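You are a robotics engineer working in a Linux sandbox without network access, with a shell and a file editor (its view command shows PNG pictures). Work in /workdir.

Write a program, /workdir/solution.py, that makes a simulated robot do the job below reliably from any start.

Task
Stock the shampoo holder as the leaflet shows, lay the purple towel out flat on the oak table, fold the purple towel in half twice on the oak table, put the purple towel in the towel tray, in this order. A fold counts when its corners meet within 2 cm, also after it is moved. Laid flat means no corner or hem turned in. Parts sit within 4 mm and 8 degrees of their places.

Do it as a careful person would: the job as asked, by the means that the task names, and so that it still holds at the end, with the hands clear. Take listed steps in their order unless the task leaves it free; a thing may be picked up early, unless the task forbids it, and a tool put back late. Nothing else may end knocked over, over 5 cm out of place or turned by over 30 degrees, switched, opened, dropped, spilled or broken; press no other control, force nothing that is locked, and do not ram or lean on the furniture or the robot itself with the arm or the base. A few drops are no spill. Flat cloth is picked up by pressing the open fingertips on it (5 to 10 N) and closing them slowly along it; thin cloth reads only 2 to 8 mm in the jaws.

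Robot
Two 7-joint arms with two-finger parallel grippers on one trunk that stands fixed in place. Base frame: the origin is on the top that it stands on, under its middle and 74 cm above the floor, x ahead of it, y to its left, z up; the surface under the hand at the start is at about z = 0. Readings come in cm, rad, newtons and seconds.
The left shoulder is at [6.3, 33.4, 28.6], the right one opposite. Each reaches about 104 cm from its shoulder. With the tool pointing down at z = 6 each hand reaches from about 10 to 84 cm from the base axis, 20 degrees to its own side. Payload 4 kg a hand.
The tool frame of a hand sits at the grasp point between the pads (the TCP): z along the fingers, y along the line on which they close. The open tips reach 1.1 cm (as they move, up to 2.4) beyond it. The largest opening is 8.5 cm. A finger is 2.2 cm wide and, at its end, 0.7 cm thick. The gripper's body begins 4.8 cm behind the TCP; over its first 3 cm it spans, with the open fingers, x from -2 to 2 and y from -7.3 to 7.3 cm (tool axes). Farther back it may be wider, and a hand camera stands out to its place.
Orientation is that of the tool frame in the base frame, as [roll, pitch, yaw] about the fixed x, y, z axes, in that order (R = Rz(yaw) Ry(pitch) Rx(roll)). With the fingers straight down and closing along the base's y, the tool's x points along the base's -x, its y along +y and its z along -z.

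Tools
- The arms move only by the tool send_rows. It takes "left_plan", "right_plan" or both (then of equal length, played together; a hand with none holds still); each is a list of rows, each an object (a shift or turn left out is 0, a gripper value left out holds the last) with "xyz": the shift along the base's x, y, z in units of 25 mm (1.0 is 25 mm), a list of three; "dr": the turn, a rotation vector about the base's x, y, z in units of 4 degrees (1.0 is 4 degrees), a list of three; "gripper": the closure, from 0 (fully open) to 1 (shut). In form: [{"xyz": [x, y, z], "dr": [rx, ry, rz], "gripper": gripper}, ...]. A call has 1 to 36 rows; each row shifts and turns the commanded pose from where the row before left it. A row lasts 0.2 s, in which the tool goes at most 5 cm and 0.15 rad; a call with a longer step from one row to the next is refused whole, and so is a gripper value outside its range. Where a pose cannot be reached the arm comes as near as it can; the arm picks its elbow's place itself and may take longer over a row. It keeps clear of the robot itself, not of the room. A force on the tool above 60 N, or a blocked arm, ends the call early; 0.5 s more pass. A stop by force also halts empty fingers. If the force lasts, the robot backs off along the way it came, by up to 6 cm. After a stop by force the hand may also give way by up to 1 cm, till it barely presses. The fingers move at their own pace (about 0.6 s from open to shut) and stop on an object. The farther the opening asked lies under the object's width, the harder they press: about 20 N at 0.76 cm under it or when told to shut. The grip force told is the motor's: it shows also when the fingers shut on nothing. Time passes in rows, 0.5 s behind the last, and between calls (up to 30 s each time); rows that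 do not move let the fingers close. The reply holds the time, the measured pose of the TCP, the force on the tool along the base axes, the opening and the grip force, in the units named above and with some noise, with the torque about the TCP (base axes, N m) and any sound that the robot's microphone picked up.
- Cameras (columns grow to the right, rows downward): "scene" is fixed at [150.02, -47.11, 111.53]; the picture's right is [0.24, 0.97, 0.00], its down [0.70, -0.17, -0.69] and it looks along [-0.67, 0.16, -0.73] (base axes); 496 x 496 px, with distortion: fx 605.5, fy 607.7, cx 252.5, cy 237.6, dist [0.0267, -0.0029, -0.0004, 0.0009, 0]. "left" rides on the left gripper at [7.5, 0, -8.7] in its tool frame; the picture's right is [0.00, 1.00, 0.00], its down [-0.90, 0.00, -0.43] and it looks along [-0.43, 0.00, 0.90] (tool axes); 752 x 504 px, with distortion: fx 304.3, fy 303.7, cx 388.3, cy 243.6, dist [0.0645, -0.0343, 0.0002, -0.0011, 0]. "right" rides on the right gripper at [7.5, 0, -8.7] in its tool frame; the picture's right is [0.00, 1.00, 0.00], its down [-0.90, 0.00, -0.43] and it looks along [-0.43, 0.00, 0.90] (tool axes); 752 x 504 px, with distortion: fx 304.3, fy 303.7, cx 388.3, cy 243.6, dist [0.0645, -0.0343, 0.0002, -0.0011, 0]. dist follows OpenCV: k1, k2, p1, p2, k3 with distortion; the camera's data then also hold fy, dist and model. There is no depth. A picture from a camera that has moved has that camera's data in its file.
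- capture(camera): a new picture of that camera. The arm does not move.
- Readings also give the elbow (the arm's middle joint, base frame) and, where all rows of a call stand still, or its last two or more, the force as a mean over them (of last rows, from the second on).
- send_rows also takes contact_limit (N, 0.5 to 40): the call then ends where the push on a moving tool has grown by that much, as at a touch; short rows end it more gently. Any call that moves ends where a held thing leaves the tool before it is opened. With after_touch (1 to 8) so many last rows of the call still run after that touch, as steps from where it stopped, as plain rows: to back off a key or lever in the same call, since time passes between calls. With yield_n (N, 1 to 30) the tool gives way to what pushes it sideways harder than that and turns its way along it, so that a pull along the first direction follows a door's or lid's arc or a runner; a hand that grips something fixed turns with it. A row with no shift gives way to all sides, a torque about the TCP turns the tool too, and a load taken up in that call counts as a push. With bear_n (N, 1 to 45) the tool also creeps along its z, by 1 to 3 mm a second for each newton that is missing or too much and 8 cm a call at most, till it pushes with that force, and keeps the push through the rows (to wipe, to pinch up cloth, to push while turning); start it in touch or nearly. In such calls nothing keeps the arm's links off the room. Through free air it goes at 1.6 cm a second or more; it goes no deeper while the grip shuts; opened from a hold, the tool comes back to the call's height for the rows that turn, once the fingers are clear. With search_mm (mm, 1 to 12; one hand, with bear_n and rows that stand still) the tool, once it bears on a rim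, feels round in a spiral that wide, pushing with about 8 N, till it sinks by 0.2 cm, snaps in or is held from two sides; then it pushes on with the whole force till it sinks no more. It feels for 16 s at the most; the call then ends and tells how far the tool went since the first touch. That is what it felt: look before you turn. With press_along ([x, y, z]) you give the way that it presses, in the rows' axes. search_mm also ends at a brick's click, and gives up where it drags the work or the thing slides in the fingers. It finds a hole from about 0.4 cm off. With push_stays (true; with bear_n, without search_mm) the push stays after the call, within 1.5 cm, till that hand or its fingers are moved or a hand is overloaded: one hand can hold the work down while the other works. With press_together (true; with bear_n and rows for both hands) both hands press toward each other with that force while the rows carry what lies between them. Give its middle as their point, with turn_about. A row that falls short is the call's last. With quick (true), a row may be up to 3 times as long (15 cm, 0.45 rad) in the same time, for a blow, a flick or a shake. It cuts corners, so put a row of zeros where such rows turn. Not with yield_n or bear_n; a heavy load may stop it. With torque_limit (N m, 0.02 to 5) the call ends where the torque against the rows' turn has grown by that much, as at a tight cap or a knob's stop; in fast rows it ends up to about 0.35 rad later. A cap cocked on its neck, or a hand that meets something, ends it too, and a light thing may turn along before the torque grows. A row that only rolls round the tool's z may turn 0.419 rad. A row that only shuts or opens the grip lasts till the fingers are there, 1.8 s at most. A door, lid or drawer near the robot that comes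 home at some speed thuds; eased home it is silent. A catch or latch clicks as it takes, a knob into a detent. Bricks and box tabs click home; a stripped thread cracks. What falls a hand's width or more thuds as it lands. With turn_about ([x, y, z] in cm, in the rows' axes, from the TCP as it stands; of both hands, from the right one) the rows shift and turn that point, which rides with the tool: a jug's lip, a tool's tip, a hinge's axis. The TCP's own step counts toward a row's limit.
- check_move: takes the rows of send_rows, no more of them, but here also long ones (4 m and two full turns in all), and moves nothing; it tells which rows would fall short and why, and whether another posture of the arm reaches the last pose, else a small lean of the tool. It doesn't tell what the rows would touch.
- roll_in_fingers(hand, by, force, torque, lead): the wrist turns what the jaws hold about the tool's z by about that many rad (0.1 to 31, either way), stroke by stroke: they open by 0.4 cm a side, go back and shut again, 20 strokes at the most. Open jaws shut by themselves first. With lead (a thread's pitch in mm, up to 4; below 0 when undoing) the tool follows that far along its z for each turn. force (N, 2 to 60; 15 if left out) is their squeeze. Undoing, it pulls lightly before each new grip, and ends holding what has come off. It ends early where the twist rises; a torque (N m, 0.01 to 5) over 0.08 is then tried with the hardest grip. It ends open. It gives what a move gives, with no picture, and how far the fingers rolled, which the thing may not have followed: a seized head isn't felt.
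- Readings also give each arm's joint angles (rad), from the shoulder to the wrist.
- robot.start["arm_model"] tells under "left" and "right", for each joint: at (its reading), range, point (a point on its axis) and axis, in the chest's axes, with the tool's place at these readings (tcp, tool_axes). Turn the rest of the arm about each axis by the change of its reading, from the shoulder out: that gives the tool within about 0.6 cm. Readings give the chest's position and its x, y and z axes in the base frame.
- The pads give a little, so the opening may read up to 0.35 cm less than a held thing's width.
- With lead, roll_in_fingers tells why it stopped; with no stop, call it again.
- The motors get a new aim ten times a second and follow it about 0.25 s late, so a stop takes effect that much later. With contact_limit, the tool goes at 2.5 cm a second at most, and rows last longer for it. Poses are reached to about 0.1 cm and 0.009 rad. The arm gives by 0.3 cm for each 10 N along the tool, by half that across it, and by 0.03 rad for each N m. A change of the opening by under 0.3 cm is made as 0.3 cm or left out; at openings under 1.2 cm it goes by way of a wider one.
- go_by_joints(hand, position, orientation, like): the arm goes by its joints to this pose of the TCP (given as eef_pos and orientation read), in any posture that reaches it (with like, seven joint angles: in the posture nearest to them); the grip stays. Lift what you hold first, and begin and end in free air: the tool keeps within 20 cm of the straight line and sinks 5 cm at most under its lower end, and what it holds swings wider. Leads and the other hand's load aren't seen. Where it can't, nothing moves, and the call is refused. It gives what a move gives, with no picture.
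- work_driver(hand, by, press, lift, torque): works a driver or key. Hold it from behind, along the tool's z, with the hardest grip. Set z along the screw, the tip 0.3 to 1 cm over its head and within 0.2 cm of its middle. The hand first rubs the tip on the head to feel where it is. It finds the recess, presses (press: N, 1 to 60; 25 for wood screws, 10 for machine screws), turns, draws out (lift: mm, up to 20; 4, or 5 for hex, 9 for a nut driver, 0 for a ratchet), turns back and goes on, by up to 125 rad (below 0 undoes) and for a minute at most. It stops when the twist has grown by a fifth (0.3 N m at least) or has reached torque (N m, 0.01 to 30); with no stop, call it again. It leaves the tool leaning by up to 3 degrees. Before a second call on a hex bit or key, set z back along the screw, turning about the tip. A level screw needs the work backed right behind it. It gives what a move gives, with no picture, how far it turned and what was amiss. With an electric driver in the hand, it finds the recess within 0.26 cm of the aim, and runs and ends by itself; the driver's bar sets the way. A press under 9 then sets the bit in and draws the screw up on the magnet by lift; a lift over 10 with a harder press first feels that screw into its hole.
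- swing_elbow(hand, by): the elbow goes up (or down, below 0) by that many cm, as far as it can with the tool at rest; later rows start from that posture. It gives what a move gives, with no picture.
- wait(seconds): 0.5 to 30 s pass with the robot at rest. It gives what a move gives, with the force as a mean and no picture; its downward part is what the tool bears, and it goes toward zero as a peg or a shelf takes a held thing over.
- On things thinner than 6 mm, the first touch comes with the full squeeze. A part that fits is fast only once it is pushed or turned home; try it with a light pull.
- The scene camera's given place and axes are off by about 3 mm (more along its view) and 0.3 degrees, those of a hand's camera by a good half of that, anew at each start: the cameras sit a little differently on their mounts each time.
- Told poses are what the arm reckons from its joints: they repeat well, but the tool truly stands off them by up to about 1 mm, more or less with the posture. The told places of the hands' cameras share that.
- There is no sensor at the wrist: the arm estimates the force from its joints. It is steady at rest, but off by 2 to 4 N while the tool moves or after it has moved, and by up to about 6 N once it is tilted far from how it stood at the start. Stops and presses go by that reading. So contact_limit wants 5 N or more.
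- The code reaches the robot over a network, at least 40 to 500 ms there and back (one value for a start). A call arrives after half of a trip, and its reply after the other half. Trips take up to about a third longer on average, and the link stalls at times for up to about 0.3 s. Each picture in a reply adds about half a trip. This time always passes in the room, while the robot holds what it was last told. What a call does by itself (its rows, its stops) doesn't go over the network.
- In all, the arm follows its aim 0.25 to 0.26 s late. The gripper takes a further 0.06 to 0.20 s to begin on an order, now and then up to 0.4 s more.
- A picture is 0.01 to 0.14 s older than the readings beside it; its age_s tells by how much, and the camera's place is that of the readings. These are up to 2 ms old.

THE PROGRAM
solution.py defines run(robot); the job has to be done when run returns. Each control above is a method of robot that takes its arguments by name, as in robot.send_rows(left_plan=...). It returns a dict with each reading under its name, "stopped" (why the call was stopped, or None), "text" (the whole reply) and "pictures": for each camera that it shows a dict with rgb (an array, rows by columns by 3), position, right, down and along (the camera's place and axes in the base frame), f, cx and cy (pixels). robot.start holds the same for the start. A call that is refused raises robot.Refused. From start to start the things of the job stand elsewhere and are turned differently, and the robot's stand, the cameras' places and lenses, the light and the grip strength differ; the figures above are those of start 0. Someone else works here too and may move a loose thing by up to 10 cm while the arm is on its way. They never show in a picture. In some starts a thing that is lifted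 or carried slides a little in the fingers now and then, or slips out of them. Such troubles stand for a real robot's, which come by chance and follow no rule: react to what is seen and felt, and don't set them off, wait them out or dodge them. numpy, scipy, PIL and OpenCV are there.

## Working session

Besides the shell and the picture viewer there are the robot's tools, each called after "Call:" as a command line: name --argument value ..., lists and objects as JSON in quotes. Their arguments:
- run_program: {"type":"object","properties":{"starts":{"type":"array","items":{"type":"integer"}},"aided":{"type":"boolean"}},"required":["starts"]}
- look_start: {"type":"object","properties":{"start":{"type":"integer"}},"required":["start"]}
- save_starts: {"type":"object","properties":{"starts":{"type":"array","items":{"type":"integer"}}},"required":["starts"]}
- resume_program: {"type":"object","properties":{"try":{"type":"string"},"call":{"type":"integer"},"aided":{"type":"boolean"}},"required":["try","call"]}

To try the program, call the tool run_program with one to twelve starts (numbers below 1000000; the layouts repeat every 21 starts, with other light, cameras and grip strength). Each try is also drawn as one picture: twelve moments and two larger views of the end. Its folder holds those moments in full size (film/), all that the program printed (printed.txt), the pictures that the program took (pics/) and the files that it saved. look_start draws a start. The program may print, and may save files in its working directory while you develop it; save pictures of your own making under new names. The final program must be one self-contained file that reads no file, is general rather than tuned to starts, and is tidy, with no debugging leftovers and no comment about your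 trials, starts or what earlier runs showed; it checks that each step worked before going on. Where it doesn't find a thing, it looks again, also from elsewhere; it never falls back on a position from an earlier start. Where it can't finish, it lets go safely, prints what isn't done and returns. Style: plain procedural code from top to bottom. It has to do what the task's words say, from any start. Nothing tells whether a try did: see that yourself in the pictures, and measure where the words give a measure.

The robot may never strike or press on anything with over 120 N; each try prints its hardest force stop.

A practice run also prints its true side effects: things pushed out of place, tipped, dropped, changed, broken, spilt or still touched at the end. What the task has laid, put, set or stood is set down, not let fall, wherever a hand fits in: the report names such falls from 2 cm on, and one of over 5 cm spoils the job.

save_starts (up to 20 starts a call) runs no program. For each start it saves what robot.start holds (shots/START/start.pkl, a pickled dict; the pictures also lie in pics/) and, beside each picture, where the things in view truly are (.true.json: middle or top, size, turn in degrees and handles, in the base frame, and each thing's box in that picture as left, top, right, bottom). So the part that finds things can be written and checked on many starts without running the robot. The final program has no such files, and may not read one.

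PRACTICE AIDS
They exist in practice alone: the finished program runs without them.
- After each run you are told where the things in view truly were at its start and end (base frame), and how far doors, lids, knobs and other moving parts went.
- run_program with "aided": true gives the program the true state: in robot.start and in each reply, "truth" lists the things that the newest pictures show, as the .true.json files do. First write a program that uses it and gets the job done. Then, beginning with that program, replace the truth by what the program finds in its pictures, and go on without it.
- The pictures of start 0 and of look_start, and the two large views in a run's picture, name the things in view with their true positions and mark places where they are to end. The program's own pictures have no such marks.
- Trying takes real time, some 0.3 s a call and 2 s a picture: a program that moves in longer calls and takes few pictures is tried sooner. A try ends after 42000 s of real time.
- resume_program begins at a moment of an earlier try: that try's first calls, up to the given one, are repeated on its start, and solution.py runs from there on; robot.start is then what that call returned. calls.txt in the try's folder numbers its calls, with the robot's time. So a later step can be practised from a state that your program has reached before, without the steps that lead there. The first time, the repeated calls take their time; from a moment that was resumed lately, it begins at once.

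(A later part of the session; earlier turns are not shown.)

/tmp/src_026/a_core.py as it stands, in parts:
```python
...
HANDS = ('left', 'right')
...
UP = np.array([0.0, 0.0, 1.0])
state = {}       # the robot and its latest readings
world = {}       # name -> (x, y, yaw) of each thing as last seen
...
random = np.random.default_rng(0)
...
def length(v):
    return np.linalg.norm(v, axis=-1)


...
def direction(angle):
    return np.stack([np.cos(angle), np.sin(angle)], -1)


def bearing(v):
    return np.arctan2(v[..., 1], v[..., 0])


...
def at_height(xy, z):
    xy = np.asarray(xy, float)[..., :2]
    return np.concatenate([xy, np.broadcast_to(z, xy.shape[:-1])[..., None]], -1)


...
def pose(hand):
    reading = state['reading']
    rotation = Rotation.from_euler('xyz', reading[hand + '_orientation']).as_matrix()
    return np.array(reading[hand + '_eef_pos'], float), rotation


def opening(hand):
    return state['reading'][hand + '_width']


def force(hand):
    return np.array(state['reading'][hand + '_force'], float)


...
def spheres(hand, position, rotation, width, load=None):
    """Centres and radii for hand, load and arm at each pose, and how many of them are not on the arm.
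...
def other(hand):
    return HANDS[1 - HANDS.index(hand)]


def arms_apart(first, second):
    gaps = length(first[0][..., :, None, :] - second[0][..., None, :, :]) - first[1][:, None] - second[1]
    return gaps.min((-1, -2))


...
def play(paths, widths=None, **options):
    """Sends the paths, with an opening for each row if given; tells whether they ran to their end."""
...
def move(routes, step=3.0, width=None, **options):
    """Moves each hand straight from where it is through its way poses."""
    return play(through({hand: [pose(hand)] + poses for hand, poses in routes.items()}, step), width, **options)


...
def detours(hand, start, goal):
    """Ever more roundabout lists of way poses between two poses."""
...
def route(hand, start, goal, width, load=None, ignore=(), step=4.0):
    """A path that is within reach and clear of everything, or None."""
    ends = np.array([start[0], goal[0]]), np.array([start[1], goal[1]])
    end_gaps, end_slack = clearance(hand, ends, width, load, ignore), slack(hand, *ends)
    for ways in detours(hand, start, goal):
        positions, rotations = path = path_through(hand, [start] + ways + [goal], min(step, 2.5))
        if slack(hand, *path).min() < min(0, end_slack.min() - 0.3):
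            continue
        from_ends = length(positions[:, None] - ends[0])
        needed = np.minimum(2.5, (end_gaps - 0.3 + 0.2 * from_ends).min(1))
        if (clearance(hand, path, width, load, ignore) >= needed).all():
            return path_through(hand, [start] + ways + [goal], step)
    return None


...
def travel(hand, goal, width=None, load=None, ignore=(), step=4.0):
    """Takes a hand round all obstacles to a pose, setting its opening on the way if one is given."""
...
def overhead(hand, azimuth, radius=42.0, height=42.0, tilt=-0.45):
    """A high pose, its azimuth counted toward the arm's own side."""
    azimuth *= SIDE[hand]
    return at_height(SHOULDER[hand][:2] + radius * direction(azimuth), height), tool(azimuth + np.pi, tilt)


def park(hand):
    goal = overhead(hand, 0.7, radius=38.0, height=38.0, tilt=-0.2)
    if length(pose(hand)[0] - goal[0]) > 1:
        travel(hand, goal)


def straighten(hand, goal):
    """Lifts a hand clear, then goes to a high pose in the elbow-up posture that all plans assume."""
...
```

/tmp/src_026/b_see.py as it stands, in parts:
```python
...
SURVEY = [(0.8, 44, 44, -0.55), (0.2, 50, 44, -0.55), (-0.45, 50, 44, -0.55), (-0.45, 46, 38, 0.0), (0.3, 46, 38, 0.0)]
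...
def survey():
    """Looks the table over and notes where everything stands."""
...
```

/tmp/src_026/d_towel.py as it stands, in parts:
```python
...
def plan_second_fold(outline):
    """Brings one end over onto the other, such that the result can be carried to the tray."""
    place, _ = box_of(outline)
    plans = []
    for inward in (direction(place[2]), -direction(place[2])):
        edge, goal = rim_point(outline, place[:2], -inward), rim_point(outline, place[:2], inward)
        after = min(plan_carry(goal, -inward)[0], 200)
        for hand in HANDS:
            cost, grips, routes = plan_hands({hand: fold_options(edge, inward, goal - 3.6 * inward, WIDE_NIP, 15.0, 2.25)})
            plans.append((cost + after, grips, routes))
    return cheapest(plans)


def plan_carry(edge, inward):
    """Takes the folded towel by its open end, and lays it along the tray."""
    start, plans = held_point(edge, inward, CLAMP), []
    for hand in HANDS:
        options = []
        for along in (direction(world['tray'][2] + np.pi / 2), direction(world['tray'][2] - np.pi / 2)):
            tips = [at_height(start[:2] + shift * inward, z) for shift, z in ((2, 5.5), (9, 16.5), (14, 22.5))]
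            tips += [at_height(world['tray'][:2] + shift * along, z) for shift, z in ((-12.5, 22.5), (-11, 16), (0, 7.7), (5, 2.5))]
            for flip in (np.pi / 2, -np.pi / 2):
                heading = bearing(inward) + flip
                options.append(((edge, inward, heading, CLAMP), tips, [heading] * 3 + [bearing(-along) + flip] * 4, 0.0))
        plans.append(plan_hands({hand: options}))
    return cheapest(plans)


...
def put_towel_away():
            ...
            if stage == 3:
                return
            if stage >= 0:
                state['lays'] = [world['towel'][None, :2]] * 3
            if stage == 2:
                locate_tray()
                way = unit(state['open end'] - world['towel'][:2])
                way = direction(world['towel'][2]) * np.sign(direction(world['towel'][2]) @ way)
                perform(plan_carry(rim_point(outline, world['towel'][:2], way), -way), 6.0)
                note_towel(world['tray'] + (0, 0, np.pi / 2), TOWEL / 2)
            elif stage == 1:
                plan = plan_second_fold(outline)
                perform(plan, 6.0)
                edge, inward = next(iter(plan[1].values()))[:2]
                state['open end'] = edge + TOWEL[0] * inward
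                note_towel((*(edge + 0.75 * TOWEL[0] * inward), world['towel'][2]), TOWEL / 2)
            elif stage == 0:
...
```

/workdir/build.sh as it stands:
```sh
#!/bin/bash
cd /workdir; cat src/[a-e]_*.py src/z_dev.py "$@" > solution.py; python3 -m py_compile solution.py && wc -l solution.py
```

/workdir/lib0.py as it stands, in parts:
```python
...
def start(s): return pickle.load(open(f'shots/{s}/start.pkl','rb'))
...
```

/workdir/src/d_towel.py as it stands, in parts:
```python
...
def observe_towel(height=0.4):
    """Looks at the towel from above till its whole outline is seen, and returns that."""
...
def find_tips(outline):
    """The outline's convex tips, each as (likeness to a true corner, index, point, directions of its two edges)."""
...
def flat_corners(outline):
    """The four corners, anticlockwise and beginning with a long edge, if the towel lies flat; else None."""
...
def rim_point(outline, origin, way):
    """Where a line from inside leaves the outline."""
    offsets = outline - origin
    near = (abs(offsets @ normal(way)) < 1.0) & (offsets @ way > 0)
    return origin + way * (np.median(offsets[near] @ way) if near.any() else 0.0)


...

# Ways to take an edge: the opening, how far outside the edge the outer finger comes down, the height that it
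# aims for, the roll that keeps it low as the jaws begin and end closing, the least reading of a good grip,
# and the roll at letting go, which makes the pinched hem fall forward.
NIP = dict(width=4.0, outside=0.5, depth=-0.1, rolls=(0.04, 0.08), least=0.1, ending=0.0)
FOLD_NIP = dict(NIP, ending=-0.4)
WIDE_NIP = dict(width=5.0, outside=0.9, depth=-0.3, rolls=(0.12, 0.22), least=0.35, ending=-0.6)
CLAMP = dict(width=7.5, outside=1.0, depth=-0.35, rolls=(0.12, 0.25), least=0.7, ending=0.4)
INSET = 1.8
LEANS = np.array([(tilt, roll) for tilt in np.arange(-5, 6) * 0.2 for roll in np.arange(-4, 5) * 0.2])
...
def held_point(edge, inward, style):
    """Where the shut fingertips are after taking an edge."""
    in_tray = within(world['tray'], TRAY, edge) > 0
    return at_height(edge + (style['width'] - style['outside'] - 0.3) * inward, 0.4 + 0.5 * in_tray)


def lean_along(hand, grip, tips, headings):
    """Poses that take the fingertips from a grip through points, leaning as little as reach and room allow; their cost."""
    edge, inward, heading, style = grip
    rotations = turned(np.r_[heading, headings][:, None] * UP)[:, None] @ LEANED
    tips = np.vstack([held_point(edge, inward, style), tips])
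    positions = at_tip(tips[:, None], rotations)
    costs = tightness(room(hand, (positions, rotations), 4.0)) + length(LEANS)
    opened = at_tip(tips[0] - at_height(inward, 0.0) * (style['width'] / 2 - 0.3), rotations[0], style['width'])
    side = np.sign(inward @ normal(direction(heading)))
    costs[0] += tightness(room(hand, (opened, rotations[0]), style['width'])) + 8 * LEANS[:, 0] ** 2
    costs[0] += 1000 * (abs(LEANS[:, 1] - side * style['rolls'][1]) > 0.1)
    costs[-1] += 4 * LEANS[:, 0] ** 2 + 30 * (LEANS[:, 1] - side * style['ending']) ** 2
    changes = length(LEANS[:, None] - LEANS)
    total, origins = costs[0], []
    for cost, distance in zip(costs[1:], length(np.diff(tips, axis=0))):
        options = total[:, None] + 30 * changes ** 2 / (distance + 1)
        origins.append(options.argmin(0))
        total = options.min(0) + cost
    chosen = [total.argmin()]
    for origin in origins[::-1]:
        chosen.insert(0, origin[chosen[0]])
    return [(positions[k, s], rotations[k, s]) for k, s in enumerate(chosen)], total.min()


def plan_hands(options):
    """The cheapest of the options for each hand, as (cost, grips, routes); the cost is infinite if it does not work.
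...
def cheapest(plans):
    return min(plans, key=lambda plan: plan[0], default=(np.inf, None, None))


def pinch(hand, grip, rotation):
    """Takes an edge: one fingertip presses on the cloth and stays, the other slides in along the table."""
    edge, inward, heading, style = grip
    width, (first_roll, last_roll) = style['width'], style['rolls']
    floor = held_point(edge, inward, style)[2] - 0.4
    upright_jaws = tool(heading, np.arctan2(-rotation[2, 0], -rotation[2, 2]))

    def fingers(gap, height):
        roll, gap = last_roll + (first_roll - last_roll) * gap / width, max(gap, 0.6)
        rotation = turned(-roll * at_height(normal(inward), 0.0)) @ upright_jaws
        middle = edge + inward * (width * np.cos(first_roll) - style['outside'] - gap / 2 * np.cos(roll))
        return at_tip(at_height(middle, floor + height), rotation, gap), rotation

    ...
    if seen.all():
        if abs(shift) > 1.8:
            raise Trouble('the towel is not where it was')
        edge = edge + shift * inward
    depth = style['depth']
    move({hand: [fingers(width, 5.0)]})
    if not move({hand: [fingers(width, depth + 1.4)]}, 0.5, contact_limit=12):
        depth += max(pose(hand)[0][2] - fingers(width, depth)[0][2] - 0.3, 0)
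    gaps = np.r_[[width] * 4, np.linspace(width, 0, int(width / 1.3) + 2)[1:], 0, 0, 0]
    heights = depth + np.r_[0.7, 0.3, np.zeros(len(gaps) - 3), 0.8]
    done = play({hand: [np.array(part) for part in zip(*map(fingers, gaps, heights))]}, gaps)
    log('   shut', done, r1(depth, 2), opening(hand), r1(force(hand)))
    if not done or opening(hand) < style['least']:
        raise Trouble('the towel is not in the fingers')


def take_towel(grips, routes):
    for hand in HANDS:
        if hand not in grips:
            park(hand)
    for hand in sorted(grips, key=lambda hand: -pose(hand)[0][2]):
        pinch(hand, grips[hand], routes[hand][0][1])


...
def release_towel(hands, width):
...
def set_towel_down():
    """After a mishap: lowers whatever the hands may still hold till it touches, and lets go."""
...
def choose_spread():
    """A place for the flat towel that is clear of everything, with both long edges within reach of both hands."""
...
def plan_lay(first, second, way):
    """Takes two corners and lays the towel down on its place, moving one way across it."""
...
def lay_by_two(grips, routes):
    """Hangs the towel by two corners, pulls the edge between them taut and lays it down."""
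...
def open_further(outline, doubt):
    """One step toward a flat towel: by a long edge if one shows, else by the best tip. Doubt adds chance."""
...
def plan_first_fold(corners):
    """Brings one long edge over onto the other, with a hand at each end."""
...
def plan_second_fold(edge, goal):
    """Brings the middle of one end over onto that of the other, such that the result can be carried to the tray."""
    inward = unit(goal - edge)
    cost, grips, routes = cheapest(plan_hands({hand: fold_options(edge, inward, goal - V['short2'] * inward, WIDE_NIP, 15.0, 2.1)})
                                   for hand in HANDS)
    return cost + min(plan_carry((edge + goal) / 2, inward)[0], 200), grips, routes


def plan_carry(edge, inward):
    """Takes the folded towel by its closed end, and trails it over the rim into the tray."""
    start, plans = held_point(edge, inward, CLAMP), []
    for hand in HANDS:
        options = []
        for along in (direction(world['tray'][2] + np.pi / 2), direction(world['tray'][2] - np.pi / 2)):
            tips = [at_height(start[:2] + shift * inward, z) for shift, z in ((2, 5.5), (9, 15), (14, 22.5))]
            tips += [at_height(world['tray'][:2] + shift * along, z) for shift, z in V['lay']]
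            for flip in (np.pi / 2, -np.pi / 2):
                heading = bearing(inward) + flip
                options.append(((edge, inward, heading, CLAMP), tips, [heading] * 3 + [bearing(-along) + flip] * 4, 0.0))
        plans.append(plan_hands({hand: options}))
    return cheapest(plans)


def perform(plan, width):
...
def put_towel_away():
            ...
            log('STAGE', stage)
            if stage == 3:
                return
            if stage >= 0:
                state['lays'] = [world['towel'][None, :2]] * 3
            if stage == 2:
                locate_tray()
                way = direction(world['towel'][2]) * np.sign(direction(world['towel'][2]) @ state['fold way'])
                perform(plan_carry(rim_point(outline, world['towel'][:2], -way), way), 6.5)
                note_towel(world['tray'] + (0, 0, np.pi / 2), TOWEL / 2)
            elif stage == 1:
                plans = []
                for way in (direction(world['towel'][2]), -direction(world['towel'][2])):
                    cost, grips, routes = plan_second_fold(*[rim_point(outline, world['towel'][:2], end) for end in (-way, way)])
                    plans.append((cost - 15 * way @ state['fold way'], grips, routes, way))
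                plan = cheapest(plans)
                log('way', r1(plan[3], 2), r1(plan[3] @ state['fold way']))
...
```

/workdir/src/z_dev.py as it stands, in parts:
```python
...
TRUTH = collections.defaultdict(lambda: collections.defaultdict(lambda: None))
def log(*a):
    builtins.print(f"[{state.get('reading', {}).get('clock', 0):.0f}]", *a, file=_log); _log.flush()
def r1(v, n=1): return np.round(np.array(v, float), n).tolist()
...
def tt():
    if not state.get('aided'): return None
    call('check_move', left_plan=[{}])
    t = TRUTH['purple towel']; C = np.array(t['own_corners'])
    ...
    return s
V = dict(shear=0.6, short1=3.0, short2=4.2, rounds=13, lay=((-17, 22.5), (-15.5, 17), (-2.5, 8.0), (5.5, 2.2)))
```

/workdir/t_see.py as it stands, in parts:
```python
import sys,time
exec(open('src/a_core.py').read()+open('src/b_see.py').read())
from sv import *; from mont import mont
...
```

```bash
cd /workdir && python3 - <<'E'
p='src/d_towel.py'; s=open(p).read()
def rep(a,b):
    global s
    assert s.count(a)>=1,(a,s.count(a))
    s=s.replace(a,b)
i=s.index('# Ways to take an edge'); j=s.index('INSET = ')
s=s[:i]+'''# Ways to take an edge: the opening, how far outside the edge the outer finger comes down, the height that it
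# aims for, how much higher the inner finger stands, the most roll spent on that, the closing per row, the least
# reading of a good grip, and the roll at letting go, which makes the pinched hem fall forward.
NIP = dict(width=4.0, outside=0.5, depth=-0.1, step=0.19, roll=0.08, pace=1.0, least=0.1, ending=0.0)
WIDE_NIP = dict(width=5.0, outside=0.9, depth=-0.3, step=0.6, roll=0.3, pace=1.3, least=0.35, ending=-0.6)
CLAMP = dict(width=7.5, outside=1.0, depth=-0.35, step=0.95, roll=0.3, pace=1.3, least=0.7, ending=-0.6)
'''+s[j:]
rep("side * style['rolls'][1]","side * style['roll']")
rep("abs(LEANS[:, 1] - side * style['roll']) > 0.1)","abs(LEANS[:, 1] - side * style['roll']) > 0.11)")
rep("width, (first_roll, last_roll) = style['width'], style['rolls']","width = style['width']")
rep("roll, gap = last_roll + (first_roll - last_roll) * gap / width, max(gap, 0.6)","roll, gap = min(style['step'] / (gap + 0.7), style['roll']), max(gap, 0.6)")
rep("(width * np.cos(first_roll) - style['outside']","(width - style['outside']")
rep("int(width / 1.3) + 2)","int(width / style['pace']) + 2)")
rep("""    gaps = np.r_[[width] * 4,""","""    if V.get('probe'):
        f0 = force(hand)
        play({hand: [np.array(part) for part in zip(*map(fingers, [width] * 4, depth + np.r_[0.7, 0.3, 0, 0]))]})
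        log('   press', r1(pose(hand)[0][2] - fingers(width, depth)[0][2], 2), r1(force(hand) - f0))
    gaps = np.r_[[width] * 4,""")
rep("heights = depth + np.r_[0.7, 0.3, np.zeros","heights = depth + np.r_[0.7 * (not V.get('probe')), 0.3 * (not V.get('probe')), np.zeros")
rep("""    for hand in HANDS:
        if hand not in grips:
            park(hand)
    for hand in sorted(grips, key=lambda hand: -pose(hand)[0][2]):
""","""    for hand in HANDS:
        if hand not in grips or contorted(hand):
            park(hand)
    for hand in sorted(grips, key=lambda hand: length(pose(hand)[0][:2] - world['towel'][:2])):
""")
rep("FOLD_NIP","NIP")
rep("""Takes the folded towel by its closed end, and trails it over the rim into the tray.""","Takes the folded towel by its open end, and lays it along the tray.")
rep("((2, 5.5), (9, 15), (14, 22.5))","((2, 5.5), (9, 16.5), (14, 22.5))")
rep("plan_carry((edge + goal) / 2, inward)","plan_carry(goal, -inward)")
rep("plan_carry(rim_point(outline, world['towel'][:2], -way), way)","plan_carry(rim_point(outline, world['towel'][:2], way), -way)")
open(p,'w').write(s)
p='src/a_core.py'; s=open(p).read()
rep('''def park(hand):
    goal = overhead(hand, 0.7, radius=38.0, height=38.0, tilt=-0.2)
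    if length(pose(hand)[0] - goal[0]) > 1:
        travel(hand, goal)
''','''def contorted(hand):
    """Whether the shoulder has swung through to its other posture, which lies close to the joints' stops."""
    return abs(state['reading'][hand + '_joint angles'][2]) > 1.6


def park(hand):
    goal = overhead(hand, 0.7, radius=38.0, height=38.0, tilt=-0.2)
    if length(pose(hand)[0] - goal[0]) > 1:
        travel(hand, goal)
    if contorted(hand):
        log('   contorted', hand)
        straighten(hand, goal)
''')
rep("""    for ways in detours(hand, start, goal):
""","""    if arms_apart(spheres(hand, *goal, width), spheres(other(hand), *pose(other(hand)), opening(other(hand)))) < 1.5:
        return None
    for ways in detours(hand, start, goal):
""")
open(p,'w').write(s)
p='src/z_dev.py'; s=open(p).read()
rep("lay=((-17, 22.5), (-15.5, 17), (-2.5, 8.0), (5.5, 2.2))","lay=((-12.5, 22.5), (-11, 16), (0, 7.7), (5, 2.4))")
open(p,'w').write(s)
E
cat > exp/h2.py <<'E'
def corners_now():
    tt(); return np.array(TRUTH['purple towel']['own_corners'])
def run(robot):
    state.update(robot=robot, reading=robot.start, setbacks=0, aided=bool(robot.start.get('truth')))
    for t in robot.start.get('truth') or []: TRUTH[t['name']] = t
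    pick = np.random.default_rng(int(abs(robot.start['pictures']['scene']['position'][0]) * 1e4))
    try:
        for h in HANDS: straighten(h, overhead(h, *SURVEY[0]))
        survey(); choose_spread(); state['lays'] = []; rounds = 0; V['short1'] = 7.0; bottom = None
        while state['reading']['clock'] < 900:
            try:
                outline = observe_towel(); C = corners_now(); corners = flat_corners(outline)
                if corners is None:
                    tips = find_tips(outline); plan = (0, None)
                    for ids in ([bottom] if bottom else [(0, 3), (1, 2)]):
                        pair = [min(tips, key=lambda t: length(t[2] - C[i, :2])) for i in ids]
                        if not plan[1] and all(length(t[2] - C[i, :2]) < 2 for t, i in zip(pair, ids)) and length(pair[0][2] - pair[1][2]) > 40:
                            plan = cheapest(plan_lay(*pair, way) for way in (1, -1))
                    bottom = None
                    if plan[1]: lay_by_two(*plan[1:])
                    else: open_further(outline, min(0.12 * max(rounds - 2, 0), 0.7)); rounds += 1
                    continue
                rounds = 0
                plan = plan_first_fold(corners); perform(plan, 5.5); way = plan[3]
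                D = corners_now(); bottom = [i for i in range(4) if length(D[i] - C[i]) < 8]
                spine = D[bottom].mean(0)[:2] - 15 * next(iter(plan[1].values()))[1]
                for rep in range(2):
                    outline = observe_towel(0.9); centre = spine + 5.7 * next(iter(plan[1].values()))[1]
                    axis = direction(world['towel'][2]); axis *= np.sign(axis @ way)
                    for sign in (1, -1):
                        inward = sign * axis; edge = rim_point(outline, centre, -inward)
                        while True:
                            st = dict(WIDE_NIP, width=pick.uniform(4.3, 7.3), step=pick.uniform(0.15, 1.0), depth=pick.uniform(-0.8, -0.05), pace=pick.choice([0.6, 1.3]), outside=0.8, least=0.0, ending=0.2)
                            if st['depth'] + st['step'] > -0.3: break
                        tip = held_point(edge, inward, st)
                        p = cheapest(plan_hands({h: [((edge, inward, hd, st), [tip + 4 * UP], [hd], 0.0) for hd in bearing(inward) + np.array([1, -1]) * np.pi / 2]}) for h in HANDS)
                        if not p[1]: continue
                        h = list(p[1])[0]; B = corners_now(); V['probe'] = 1
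                        try: take_towel(*p[1:])
                        finally: V['probe'] = 0
                        w0 = opening(h); P, R = pose(h)
                        move({h: [(P + 6 * UP + at_height(1.0 * inward, 0.0), R)]}, 2.0); w1 = opening(h)
                        move({h: [(P + 0.4 * UP, R)]}, 2.0)
                        release_towel([h], 6.5); A = corners_now()
                        near = sorted(range(4), key=lambda i: length(B[i, :2] - edge))[:2]; near.sort(key=lambda i: i not in bottom)
                        log('SAMPLE', rep, sign, h, r1([st[k] for k in ('width', 'step', 'depth', 'pace')], 2), r1([w0, w1], 2), r1([(B[i, :2] - edge) @ inward for i in near], 2), r1([(A[i, :2] - edge) @ inward for i in near], 2))
            except Trouble as t:
                log('TROUBLE', t); set_towel_down()
    except Exception: log(traceback.format_exc())
E
./build.sh exp/h2.py; cat src/c_stock.py
```

```text
1749 solution.py


# ---------------------------------------------------------------- stocking the holder

def fit_holder(view, place):
    view = without(view, ['leaflet', 'holder'] + list(PARTS))
    return fit_place([view], 'dark', place, at_height(rectangle(HOLDER), PLATE), 1.5, 0.18)


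def locate_holder(hand):
    """Notes exactly where the holder stands, and returns a view from straight above it."""
    for _ in range(4):
        before = world['holder']
        view = look_down(hand, before, 29)
        place, quality = fit_holder(view, before)
        log('holder', r1(place, 2), r1(quality, 2), TRUTH['shampoo holder']['centre'], TRUTH['shampoo holder']['yaw'])
        if quality < 0.45:
            views = [view, look_down(hand, before + (*random.normal(0, 5, 2), 0), 42)]
            nearby = length(GRID - before[:2]) < 25
            place = find_rectangle(from_above(views, 'dark')[0] * nearby, from_above(views, 'oak')[1] * nearby, HOLDER, 2.0)[0]
            place[2] = before[2] + wrap(2 * (place[2] - before[2])) / 2
        note('holder', place)
        if quality >= 0.45 and length(place[:2] - before[:2]) < 2:
            return view
    raise Trouble('the holder was not found')


def calibrate(hand):
    """Looks at the holder from four sides, to learn how the camera sits and which way round the holder is."""
    locate_holder(hand)
    views, rows, seen = [], [np.eye(5)[2:] * 0.1], [np.zeros(3)]
    outline = polygon_outline(at_height(rectangle(HOLDER), PLATE), 0.4)
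    for turn, tilt in ((0.9, -0.05), (2.4, -0.45), (3.9, -0.05), (5.4, -0.45)):
        headings = bearing(world['holder'][:2] - SHOULDER[hand][:2]) + turn + np.arange(-0.45, 0.5, 0.15)
        view = look_down(hand, world['holder'], 29, headings=headings, tilts=(tilt, -0.25, -0.5 - tilt))
        place, quality = fit_holder(view, world['holder'])
        if quality > 0.45 and length(place[:2] - world['holder'][:2]) < 1:
            frame = at_height(place, 0.0), turned(place[2] * UP)
            view = without(view, ['leaflet'] + list(PARTS))
            seen.append(fit_outline([without(view, ['holder'])], 'dark', frame, outline, np.eye(6)[:3], 0.3, 0.18)[0][0])
            rows.append(np.c_[np.eye(3)[:, :2], -view['axes'].T])
            views.append((view, place))
    if len(views) < 3:
        raise Trouble('the holder was not seen well')
    solution = np.linalg.lstsq(np.vstack(rows), np.concatenate(seen), rcond=None)[0]
    log('calib', hand, r1(solution, 2), r1(np.std(np.vstack(rows) @ solution - np.concatenate(seen)), 3))
    state['mount', hand] = solution[2:]
    label = np.array([(x, y, PLATE) for x in np.linspace(-1.4, 1.4, 20) for y in (-6.55, -6.35, -6.15)])
    light = [sum(np.prod(sample(view, 'light', placed(place + (0, 0, flip), label)), 0).mean() for view, place in views)
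             for flip in (0, np.pi)]
    log('label', r1(light, 2))
    note('holder', (*solution[:2], world['holder'][2] + np.pi * np.argmax(light)))


def in_seat(name, frame):
    return frame[1][2, 2] > 0.995 and length(frame[0] - at_height(seat(name), PLATE)) < 0.5


def search_part(hand, name):
    """Finds a part that may have been moved, or may lie or lean, from views all round it."""
    place, score = spot_part([look_down(hand, frames[name][0], 36)], name)
    if score < 0.12:
        place, score = spot_part(tour(), name)
    views = [look_down(hand, place + 11 * direction(angle), 28) for angle in np.arange(4) * np.pi / 2 + random.random()]
    part, views = PARTS[name], [without(view, ['leaflet']) for view in views]
    cells = GRID[length(GRID - place) < 12]
    points = np.concatenate([at_height(cells, height) for height in np.arange(0.5, 11)])
    values, seen = np.moveaxis([sample(view, part['colour'], points) for view in views], 1, 0)
    agreement = (values * seen).sum(0) / (seen.sum(0) + 1)
    if agreement.max() < 0.35:
        raise Trouble(f'the {name} was not found')
    centre = points[agreement > 0.85 * agreement.max()].mean(0)
    best = (-np.inf, None)
    for azimuth, lean in [(0, 0)] + [(azimuth, lean) for lean in (0.5, 1.1, 1.6, 2.2) for azimuth in HEADINGS[::2]]:
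        rotation = turned(azimuth * UP) @ turned((0, lean, 0))
        start = centre - np.mean(part['coloured']) * rotation[:, 2], rotation
        freedoms = np.vstack([np.eye(6)[:3], np.c_[np.zeros((2, 3)), rotation.T[:2]]])
        (origin, rotation), quality = fit_part(views, name, start, freedoms, 2.0)
        values, seen = np.moveaxis([sample(view, part['colour'], origin + np.outer(part['coloured'], rotation[:, 2]))
                                    for view in views], 1, 0)
        score = quality + 0.5 * (values * seen).sum() / (seen.sum() + 0.1)
        best = max(best, (score, (origin, rotation)), key=lambda fit: fit[0])
    origin, rotation = frame = best[1]
    log('search', name, r1(best[0], 2), r1(centre), r1(origin, 2), r1(rotation[:, 2], 2), 'centre', r1(origin + rotation[:, 2] * part['sections'][-1][2] / 2), tr(name))
    if rotation[2, 2] > 0.993:
        levels = [0.0] if within(world['holder'], HOLDER, origin) < -1 else [PLATE, part['ring'][1]]
        frame = fit_part(views, name, upright(origin, min(levels, key=lambda level: abs(level - origin[2]))), SLIDE, 0.6)[0]
    note_part(name, frame)
    (stocked.add if in_seat(name, frame) else stocked.discard)(name)


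def locate_part(hand, name):
    """Notes exactly where a part is."""
    for _ in range(4):
        origin, rotation = frames[name]
        if rotation[2, 2] < 1:
            return
        view = look_down(hand, origin, origin[2] + PARTS[name]['sections'][-1][2] + 17)
        frame, quality = fit_crown(view, name, fit_part([view], name, frames[name], SLIDE)[0])
        log('nadir', r1(frame[0], 2), r1(quality, 2), tr(name))
        if quality < 0.55:
            search_part(hand, name)
        else:
            note_part(name, frame)
            if length(frame[0] - origin) < 1.5:
                return
    raise Trouble(f'the {name} was not seen well')


def grip_position(name, frame, rotation):
    """Where the TCP is when the pads hold a part."""
    width, height = PARTS[name]['grip']
    return frame[0] + height * frame[1][:, 2] - (fingertip(width) - 1.1) * rotation[..., 2]


def rise_to_clear(name):
    """How far above its grip the hand must be for the fingertips to clear a part."""
    return max(PARTS[name]['sections'][-1][2] - PARTS[name]['grip'][1], 2.0) + 3.0


def grip_room(hand, name, frame, rotations, gap):
    """How roomy each way of holding a part is, on the straight way down to it; below 0 it does not work."""
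    positions = grip_position(name, frame, rotations) + np.linspace(0, 10, 6)[:, None, None] * UP
    path = positions, np.broadcast_to(rotations, (6, *rotations.shape))
    free = clearance(hand, path, PARTS[name]['grip'][0] + gap, ignore=[name, 'towel'], alone=True).min(0)
    reach = slack(hand, *path).min(0)
    return np.minimum(free, 3.0) + np.minimum(reach, 4.0) / 2 - 20 * (np.maximum(0.1 - free, 0) + np.maximum(-reach, 0))


def frame_to_grip(name):
    """A part's frame; for one that lies, a frame that leans by just as much as the hand is to turn it."""
    (origin, rotation), height = frames[name], PARTS[name]['grip'][1]
    lean = np.arccos(np.clip(rotation[2, 2], -1, 1))
    if lean < 0.9:
        return frames[name]
    pads = np.maximum(origin + height * rotation[:, 2], (-np.inf, -np.inf, 1.9))
    rotation = turned(bearing(rotation[:, 2]) * UP) @ turned((0, min(lean - PARTS[name]['settles'], 1.55), 0))
    return pads - height * rotation[:, 2], rotation


def plan_part(name, target, hands=HANDS):
    """The best hand and rotations with which to take a part and stand it on a point, and whether they work."""
    frame = frame_to_grip(name)
    axis = frame[1][:, 2]
    lean, best = np.arccos(np.clip(axis[2], -1, 1)), (-np.inf,)
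    for hand in hands:
        for tilt in np.arange(-1.5, 0.8, 0.15):
            takes = puts = np.array([tool(heading, tilt) for heading in HEADINGS])
            if lean > 0:
                takes = np.array([tool(bearing(axis), tilt - lean), tool(bearing(axis) + np.pi, tilt + lean)])
            take = grip_room(hand, name, frame, takes, 2.4)
            put = grip_room(hand, name, (target, np.eye(3)), puts, 1.6)
            works = min(take.max(), put.max()) > 0
            score = take.max() + put.max() - 3 * abs(tilt) + 3 * (('mount', hand) in state) + 20 * works
            score += random.normal(0, min(state['setbacks'], 2))
            if score > best[0]:
                best = (score, hand, takes[np.argmax(take)], puts[np.argmax(put)], works, tilt, take.max(), put.max())
    log('plan', name, best[1], best[4], r1(best[5:], 2), r1([heading_of(best[2]), heading_of(best[3])]))
    return best[1:5]


def free_spots(name, near):
    """Some bare places on the table with room for a part and the hand, the nearest first."""
    cells = at_height(GRID[::8, ::8].reshape(-1, 2), 0.0)
    boxes = stand_boxes() + [box for thing in blocks if thing != name for box in blocks[thing]]
    free = (within(world['table'], TABLE, cells) > 9) & (box_distance(cells, boxes) > 8) & (within(world['tray'], TRAY, cells) < 0)
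    return sorted(cells[free], key=lambda cell: length(cell[:2] - near[:2]))[:40:4]


def view_in_hand(hand):
    """A view of the hand's camera, in the tool frame."""
    view, (position, rotation) = look(hand), pose(hand)
    return dict(view, position=(view['position'] - position) @ rotation, axes=view['axes'] @ rotation)


def follow_slide(name, held, before, after):
    """The frame of a held part after it may have slid, from matching its looks in two views."""
    origin, rotation = held
    rays = np.stack(np.meshgrid(np.arange(-0.3, 0.3, 0.01), np.arange(-0.3, 0.6, 0.01), 1.0), -1).reshape(-1, 3) @ before['axes']
    depths = np.arange(6.0, 22.0, 0.1)
    inside = in_sections((before['position'] - origin + depths[:, None, None] * rays) @ rotation, PARTS[name]['sections'], 0.15)
    skin = (before['position'] + depths[inside.argmax(0), None] * rays)[inside.any(0)]
    skin = skin[sample(before, 'edge', skin)[1] > 0]
    pads = origin + PARTS[name]['grip'][1] * rotation[:, 2]

    def moved(points, change):
        return pads + (change[0], 0, change[1]) + (points - pads) @ turned((0, change[2] / 4, 0)).T

    def pattern(view, points):
        values = np.array([sample(view, layer, points)[0] for layer in ('edges', 'colour')])
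        return unit(values - values.mean(1, keepdims=True))

    def mismatch(change):
        return 0.05 * length(change) - (wanted * pattern(after, moved(skin, change))).sum()

    change = np.zeros(3)
    for blur in (6.0, 3.0, 1.5):
        for view in (before, after):
            view['edges'] = cv2.GaussianBlur(np.sqrt(view['edge']), (0, 0), blur)
            view['colour'] = cv2.GaussianBlur(view[PARTS[name]['colour']], (0, 0), blur)
        wanted, simplex = pattern(before, skin), change + np.eye(4)[:, 1:] * blur / 8
        change = optimize.minimize(mismatch, change, method='Nelder-Mead',
                                   options=dict(initial_simplex=simplex, xatol=0.02, fatol=0.001)).x
    log('slide', r1(change, 2), r1([mismatch(np.zeros(3)), mismatch(change)], 2))
    if length(change) < 0.35 or mismatch(np.zeros(3)) - mismatch(change) < 0.4:
        return held
    return moved(origin, change), turned((0, change[2] / 4, 0)) @ rotation


def pick_part(hand, name, rotation):
    """Grips a part and lifts it a little; returns its frame in the tool frame and a view of it there."""
    frame, width = frame_to_grip(name), PARTS[name]['grip'][0]
    position = grip_position(name, frame, rotation)
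    travel(hand, (position + rise_to_clear(name) * UP, rotation), width + 2.4)
    seen, quality = fit_part([look(hand)], name, frames[name], SLIDE, 1.0)
    log('pre', r1(seen[0] - frames[name][0], 2), r1(quality, 2), tr(name))
    if quality < 0.3 or length(seen[0] - frames[name][0]) > 0.7:
        raise Trouble(f'the {name} is no longer where it was')
    if not move({hand: [(position, rotation)]}, 0.5, contact_limit=8):
        raise Trouble(f'the fingers met something on the way down to the {name}')
    set_opening([hand], width - 0.9)
    log('grip', opening(hand), rel(hand, name))
    if abs(opening(hand) - width + 0.1) > 0.45:
        raise Trouble(f'the {name} is not in the fingers')
    position, rotation = pose(hand)
    held = (frame[0] - position) @ rotation, rotation.T @ frame[1]
    held[0][1] = -PARTS[name]['grip'][1] * held[1][1, 2]
    view = view_in_hand(hand)
    if not move({hand: [(position + 4 * UP, rotation)]}, 1.5):
        raise Trouble(f'the {name} slipped')
    return held, view


def standing(held, foot, rotation):
    """The pose, near to a rotation, in which a held part stands upright on a point."""
    axis = rotation @ held[1][:, 2]
    rotation = turned(np.cross(axis, UP)) @ rotation
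    return foot - rotation @ held[0], rotation


def bring_part(hand, name, held, view, target, rotation):
    """Carries a held part over a point and lowers it till it touches; returns its frame in the hand."""
    load = np.array([(*(held[0] + height * held[1][:, 2]), 0, radius) for radius, bottom, top in PARTS[name]['sections']
                     for height in np.arange(bottom + radius / 2, top + radius / 2, 1.5)])
    low, high = (standing(held, at_height(target, height), rotation) for height in (5.0, 14.0))
    try:
        travel(hand, low, load=load, ignore=[name], step=2.5)
    except Trouble:
        if not holds(hand, name):
            raise
        travel(hand, high, load=load, ignore=[name], step=2.5)
        move({hand: [low]}, 1.5)
    held = follow_slide(name, held, view, view_in_hand(hand))
    log('hover', rel(hand, name), r1(held[0] + held[1][:, 2] * PARTS[name]['sections'][-1][2] / 2, 2), r1(target, 2), true_seat(name))
    if holds(hand, name) and move({hand: [standing(held, at_height(target, 4.0), rotation)]}, 1.0):
        move({hand: [standing(held, target - 0.7 * UP, rotation)]}, 0.25, contact_limit=6)
    if not holds(hand, name):
        raise Trouble(f'the {name} slipped')
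    return held


def holds(hand, name):
    return abs(opening(hand) - PARTS[name]['grip'][0] + 0.1) < 0.5


def release_part(hand, name):
    set_opening([hand], PARTS[name]['grip'][0] + 1.6)
    position, rotation = pose(hand)
    move({hand: [(position + rise_to_clear(name) * UP, rotation)]}, 2.0)


def stock_part(hand, name):
    """Takes a part to its seat; one that lies or is awkward to hold is stood on a bare place instead."""
    locate_part(hand, name)
    if name in stocked:
        return
    lying = frames[name][1][2, 2] < np.cos(0.9)
    for target in ([] if lying else [at_height(seat(name), PLATE)]) + free_spots(name, frames[name][0]):
        _, take, put, works = plan_part(name, target, [hand])
        if works:
            break
    else:
        raise Trouble(f'there is no room to take the {name}')
    held, view = pick_part(hand, name, take)
    now = bring_part(hand, name, held, view, target, put)

    def sunk():
        return (pose(hand)[0] + pose(hand)[1] @ now[0])[2] < (PLATE + PARTS[name]['ring'][1]) / 2

    log('down', r1(pose(hand)[0] + pose(hand)[1] @ now[0], 2), r1(force(hand)), rel(hand, name))
    if target[2] > 0 and not sunk():
        call('send_rows', **{hand + '_plan': [{}] * 3}, bear_n=8, search_mm=7, press_along=[0, 0, -1])
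        log('SEARCH', r1(pose(hand)[0] + pose(hand)[1] @ now[0], 2), r1(force(hand)), rel(hand, name))
        if not sunk():
            move({hand: [(pose(hand)[0] + 3 * UP, pose(hand)[1])]}, 1.0)
            target = max(free_spots(name, target), key=lambda spot: grip_room(hand, name, upright(spot), put[None], 1.6)[0])
            bring_part(hand, name, held, view, target, put)
    release_part(hand, name)
    note_part(name, upright(target, target[2]))
    log('left', tr(name), true_seat(name))
    if target[2] > 0:
        stocked.add(name)
        state['setbacks'] = 0
    elif lying:
        search_part(hand, name)


def recover_part(hand, name):
    """After a mishap: sets down what the hand may still hold, draws back and looks for the part."""
    position, rotation = pose(hand)
    if holds(hand, name):
        move({hand: [(at_height(position, 1.5), rotation)]}, 0.5, contact_limit=6)
    if position[2] < 24:
        release_part(hand, name)
        note_part(name, upright(position))
    blocks.pop(name, None)
    search_part(hand, name)


def stock_holder():
    """Seats the parts in the leaflet's order, checking all that are seated each time."""
    hand = 'right'
    for _ in range(16):
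        name = next((name for name in PARTS if name not in stocked), None)
        if name:
            lying = frames[name][1][2, 2] < np.cos(0.9)
            hand = plan_part(name, free_spots(name, frames[name][0])[0] if lying else at_height(seat(name), PLATE))[0]
        try:
            park(other(hand))
            if ('mount', hand) not in state:
                calibrate(hand)
            view = locate_holder(hand)
            fits = {part: fit_crown(view, part, frames[part]) for part in stocked}
            log('check', [(r1(length(frame[0] - frames[part][0]), 2), r1(quality, 2)) for part, (frame, quality) in fits.items()])
            for part, (frame, quality) in fits.items():
                if quality < 0.35 or not in_seat(part, frame):
                    search_part(hand, part)
        except Trouble as trouble:
            log('TROUBLE', trouble)
            straighten(hand, overhead(hand, *SURVEY[0]))
            continue
        if len(stocked) == len(PARTS):
            return
        name = next(name for name in PARTS if name not in stocked)
        try:
            stock_part(hand, name)
        except Trouble as trouble:
            log('TROUBLE', trouble, tr(name))
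            state['setbacks'] += 1
            recover_part(hand, name)
    raise Trouble('a part would not go into its seat')
```

```bash
cd /workdir && ls && wc -l src/*.py exp/*.py && cat exp/h2.py && cat build.sh
```

```text
__pycache__
build.sh
colstat.py
dev.py
exp
fa.py
la.py
lg.sh
lib0.py
maps.py
mont.py
pics
res.py
runs
shots
solution.py
src
start0
sv.py
t_col.py
t_core.py
t_dim.py
t_dim2.py
t_dim3.py
t_elb.py
t_f.py
t_f2.py
t_hand.py
t_hold.py
t_hold2.py
t_hold3.py
t_leaf.py
t_nad.py
t_or.py
t_see.py
t_see2.py
t_slide.py
t_sp.py
t_sv.py
t_sv2.py
t_tw.py
t_tw2.py
t_tw3.py
t_v.py
tab.py
tw.py
v
   364 src/a_core.py
   367 src/b_see.py
   351 src/c_stock.py
   566 src/d_towel.py
    52 src/z_dev.py
   200 exp/base.py
    15 exp/e1.py
    14 exp/e10.py
    14 exp/e11.py
    13 exp/e2.py
    13 exp/e3.py
    14 exp/e4.py
    10 exp/e5.py
    14 exp/e6.py
    17 exp/e7.py
    16 exp/e8.py
    28 exp/e9.py
    16 exp/h1.py
    49 exp/h2.py
    20 exp/p1.py
    18 exp/s1.py
    16 exp/s2.py
    28 exp/s3.py
    12 exp/t1.py
  2227 total
def corners_now():
    tt(); return np.array(TRUTH['purple towel']['own_corners'])
def run(robot):
    state.update(robot=robot, reading=robot.start, setbacks=0, aided=bool(robot.start.get('truth')))
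    for t in robot.start.get('truth') or []: TRUTH[t['name']] = t
    pick = np.random.default_rng(int(abs(robot.start['pictures']['scene']['position'][0]) * 1e4))
    try:
        for h in HANDS: straighten(h, overhead(h, *SURVEY[0]))
        survey(); choose_spread(); state['lays'] = []; rounds = 0; V['short1'] = 7.0; bottom = None
        while state['reading']['clock'] < 900:
            try:
                outline = observe_towel(); C = corners_now(); corners = flat_corners(outline)
                if corners is None:
                    tips = find_tips(outline); plan = (0, None)
                    for ids in ([bottom] if bottom else [(0, 3), (1, 2)]):
                        pair = [min(tips, key=lambda t: length(t[2] - C[i, :2])) for i in ids]
                        if not plan[1] and all(length(t[2] - C[i, :2]) < 2 for t, i in zip(pair, ids)) and length(pair[0][2] - pair[1][2]) > 40:
                            plan = cheapest(plan_lay(*pair, way) for way in (1, -1))
                    bottom = None
                    if plan[1]: lay_by_two(*plan[1:])
                    else: open_further(outline, min(0.12 * max(rounds - 2, 0), 0.7)); rounds += 1
                    continue
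                rounds = 0
                plan = plan_first_fold(corners); perform(plan, 5.5); way = plan[3]
                D = corners_now(); bottom = [i for i in range(4) if length(D[i] - C[i]) < 8]
                spine = D[bottom].mean(0)[:2] - 15 * next(iter(plan[1].values()))[1]
                for rep in range(2):
                    outline = observe_towel(0.9); centre = spine + 5.7 * next(iter(plan[1].values()))[1]
                    axis = direction(world['towel'][2]); axis *= np.sign(axis @ way)
                    for sign in (1, -1):
                        inward = sign * axis; edge = rim_point(outline, centre, -inward)
                        while True:
                            st = dict(WIDE_NIP, width=pick.uniform(4.3, 7.3), step=pick.uniform(0.15, 1.0), depth=pick.uniform(-0.8, -0.05), pace=pick.choice([0.6, 1.3]), outside=0.8, least=0.0, ending=0.2)
                            if st['depth'] + st['step'] > -0.3: break
                        tip = held_point(edge, inward, st)
                        p = cheapest(plan_hands({h: [((edge, inward, hd, st), [tip + 4 * UP], [hd], 0.0) for hd in bearing(inward) + np.array([1, -1]) * np.pi / 2]}) for h in HANDS)
                        if not p[1]: continue
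                        h = list(p[1])[0]; B = corners_now(); V['probe'] = 1
                        try: take_towel(*p[1:])
                        finally: V['probe'] = 0
                        w0 = opening(h); P, R = pose(h)
                        move({h: [(P + 6 * UP + at_height(1.0 * inward, 0.0), R)]}, 2.0); w1 = opening(h)
                        move({h: [(P + 0.4 * UP, R)]}, 2.0)
                        release_towel([h], 6.5); A = corners_now()
                        near = sorted(range(4), key=lambda i: length(B[i, :2] - edge))[:2]; near.sort(key=lambda i: i not in bottom)
                        log('SAMPLE', rep, sign, h, r1([st[k] for k in ('width', 'step', 'depth', 'pace')], 2), r1([w0, w1], 2), r1([(B[i, :2] - edge) @ inward for i in near], 2), r1([(A[i, :2] - edge) @ inward for i in near], 2))
            except Trouble as t:
                log('TROUBLE', t); set_towel_down()
    except Exception: log(traceback.format_exc())
#!/bin/bash
cd /workdir; cat src/[a-e]_*.py src/z_dev.py "$@" > solution.py; python3 -m py_compile solution.py && wc -l solution.py
```

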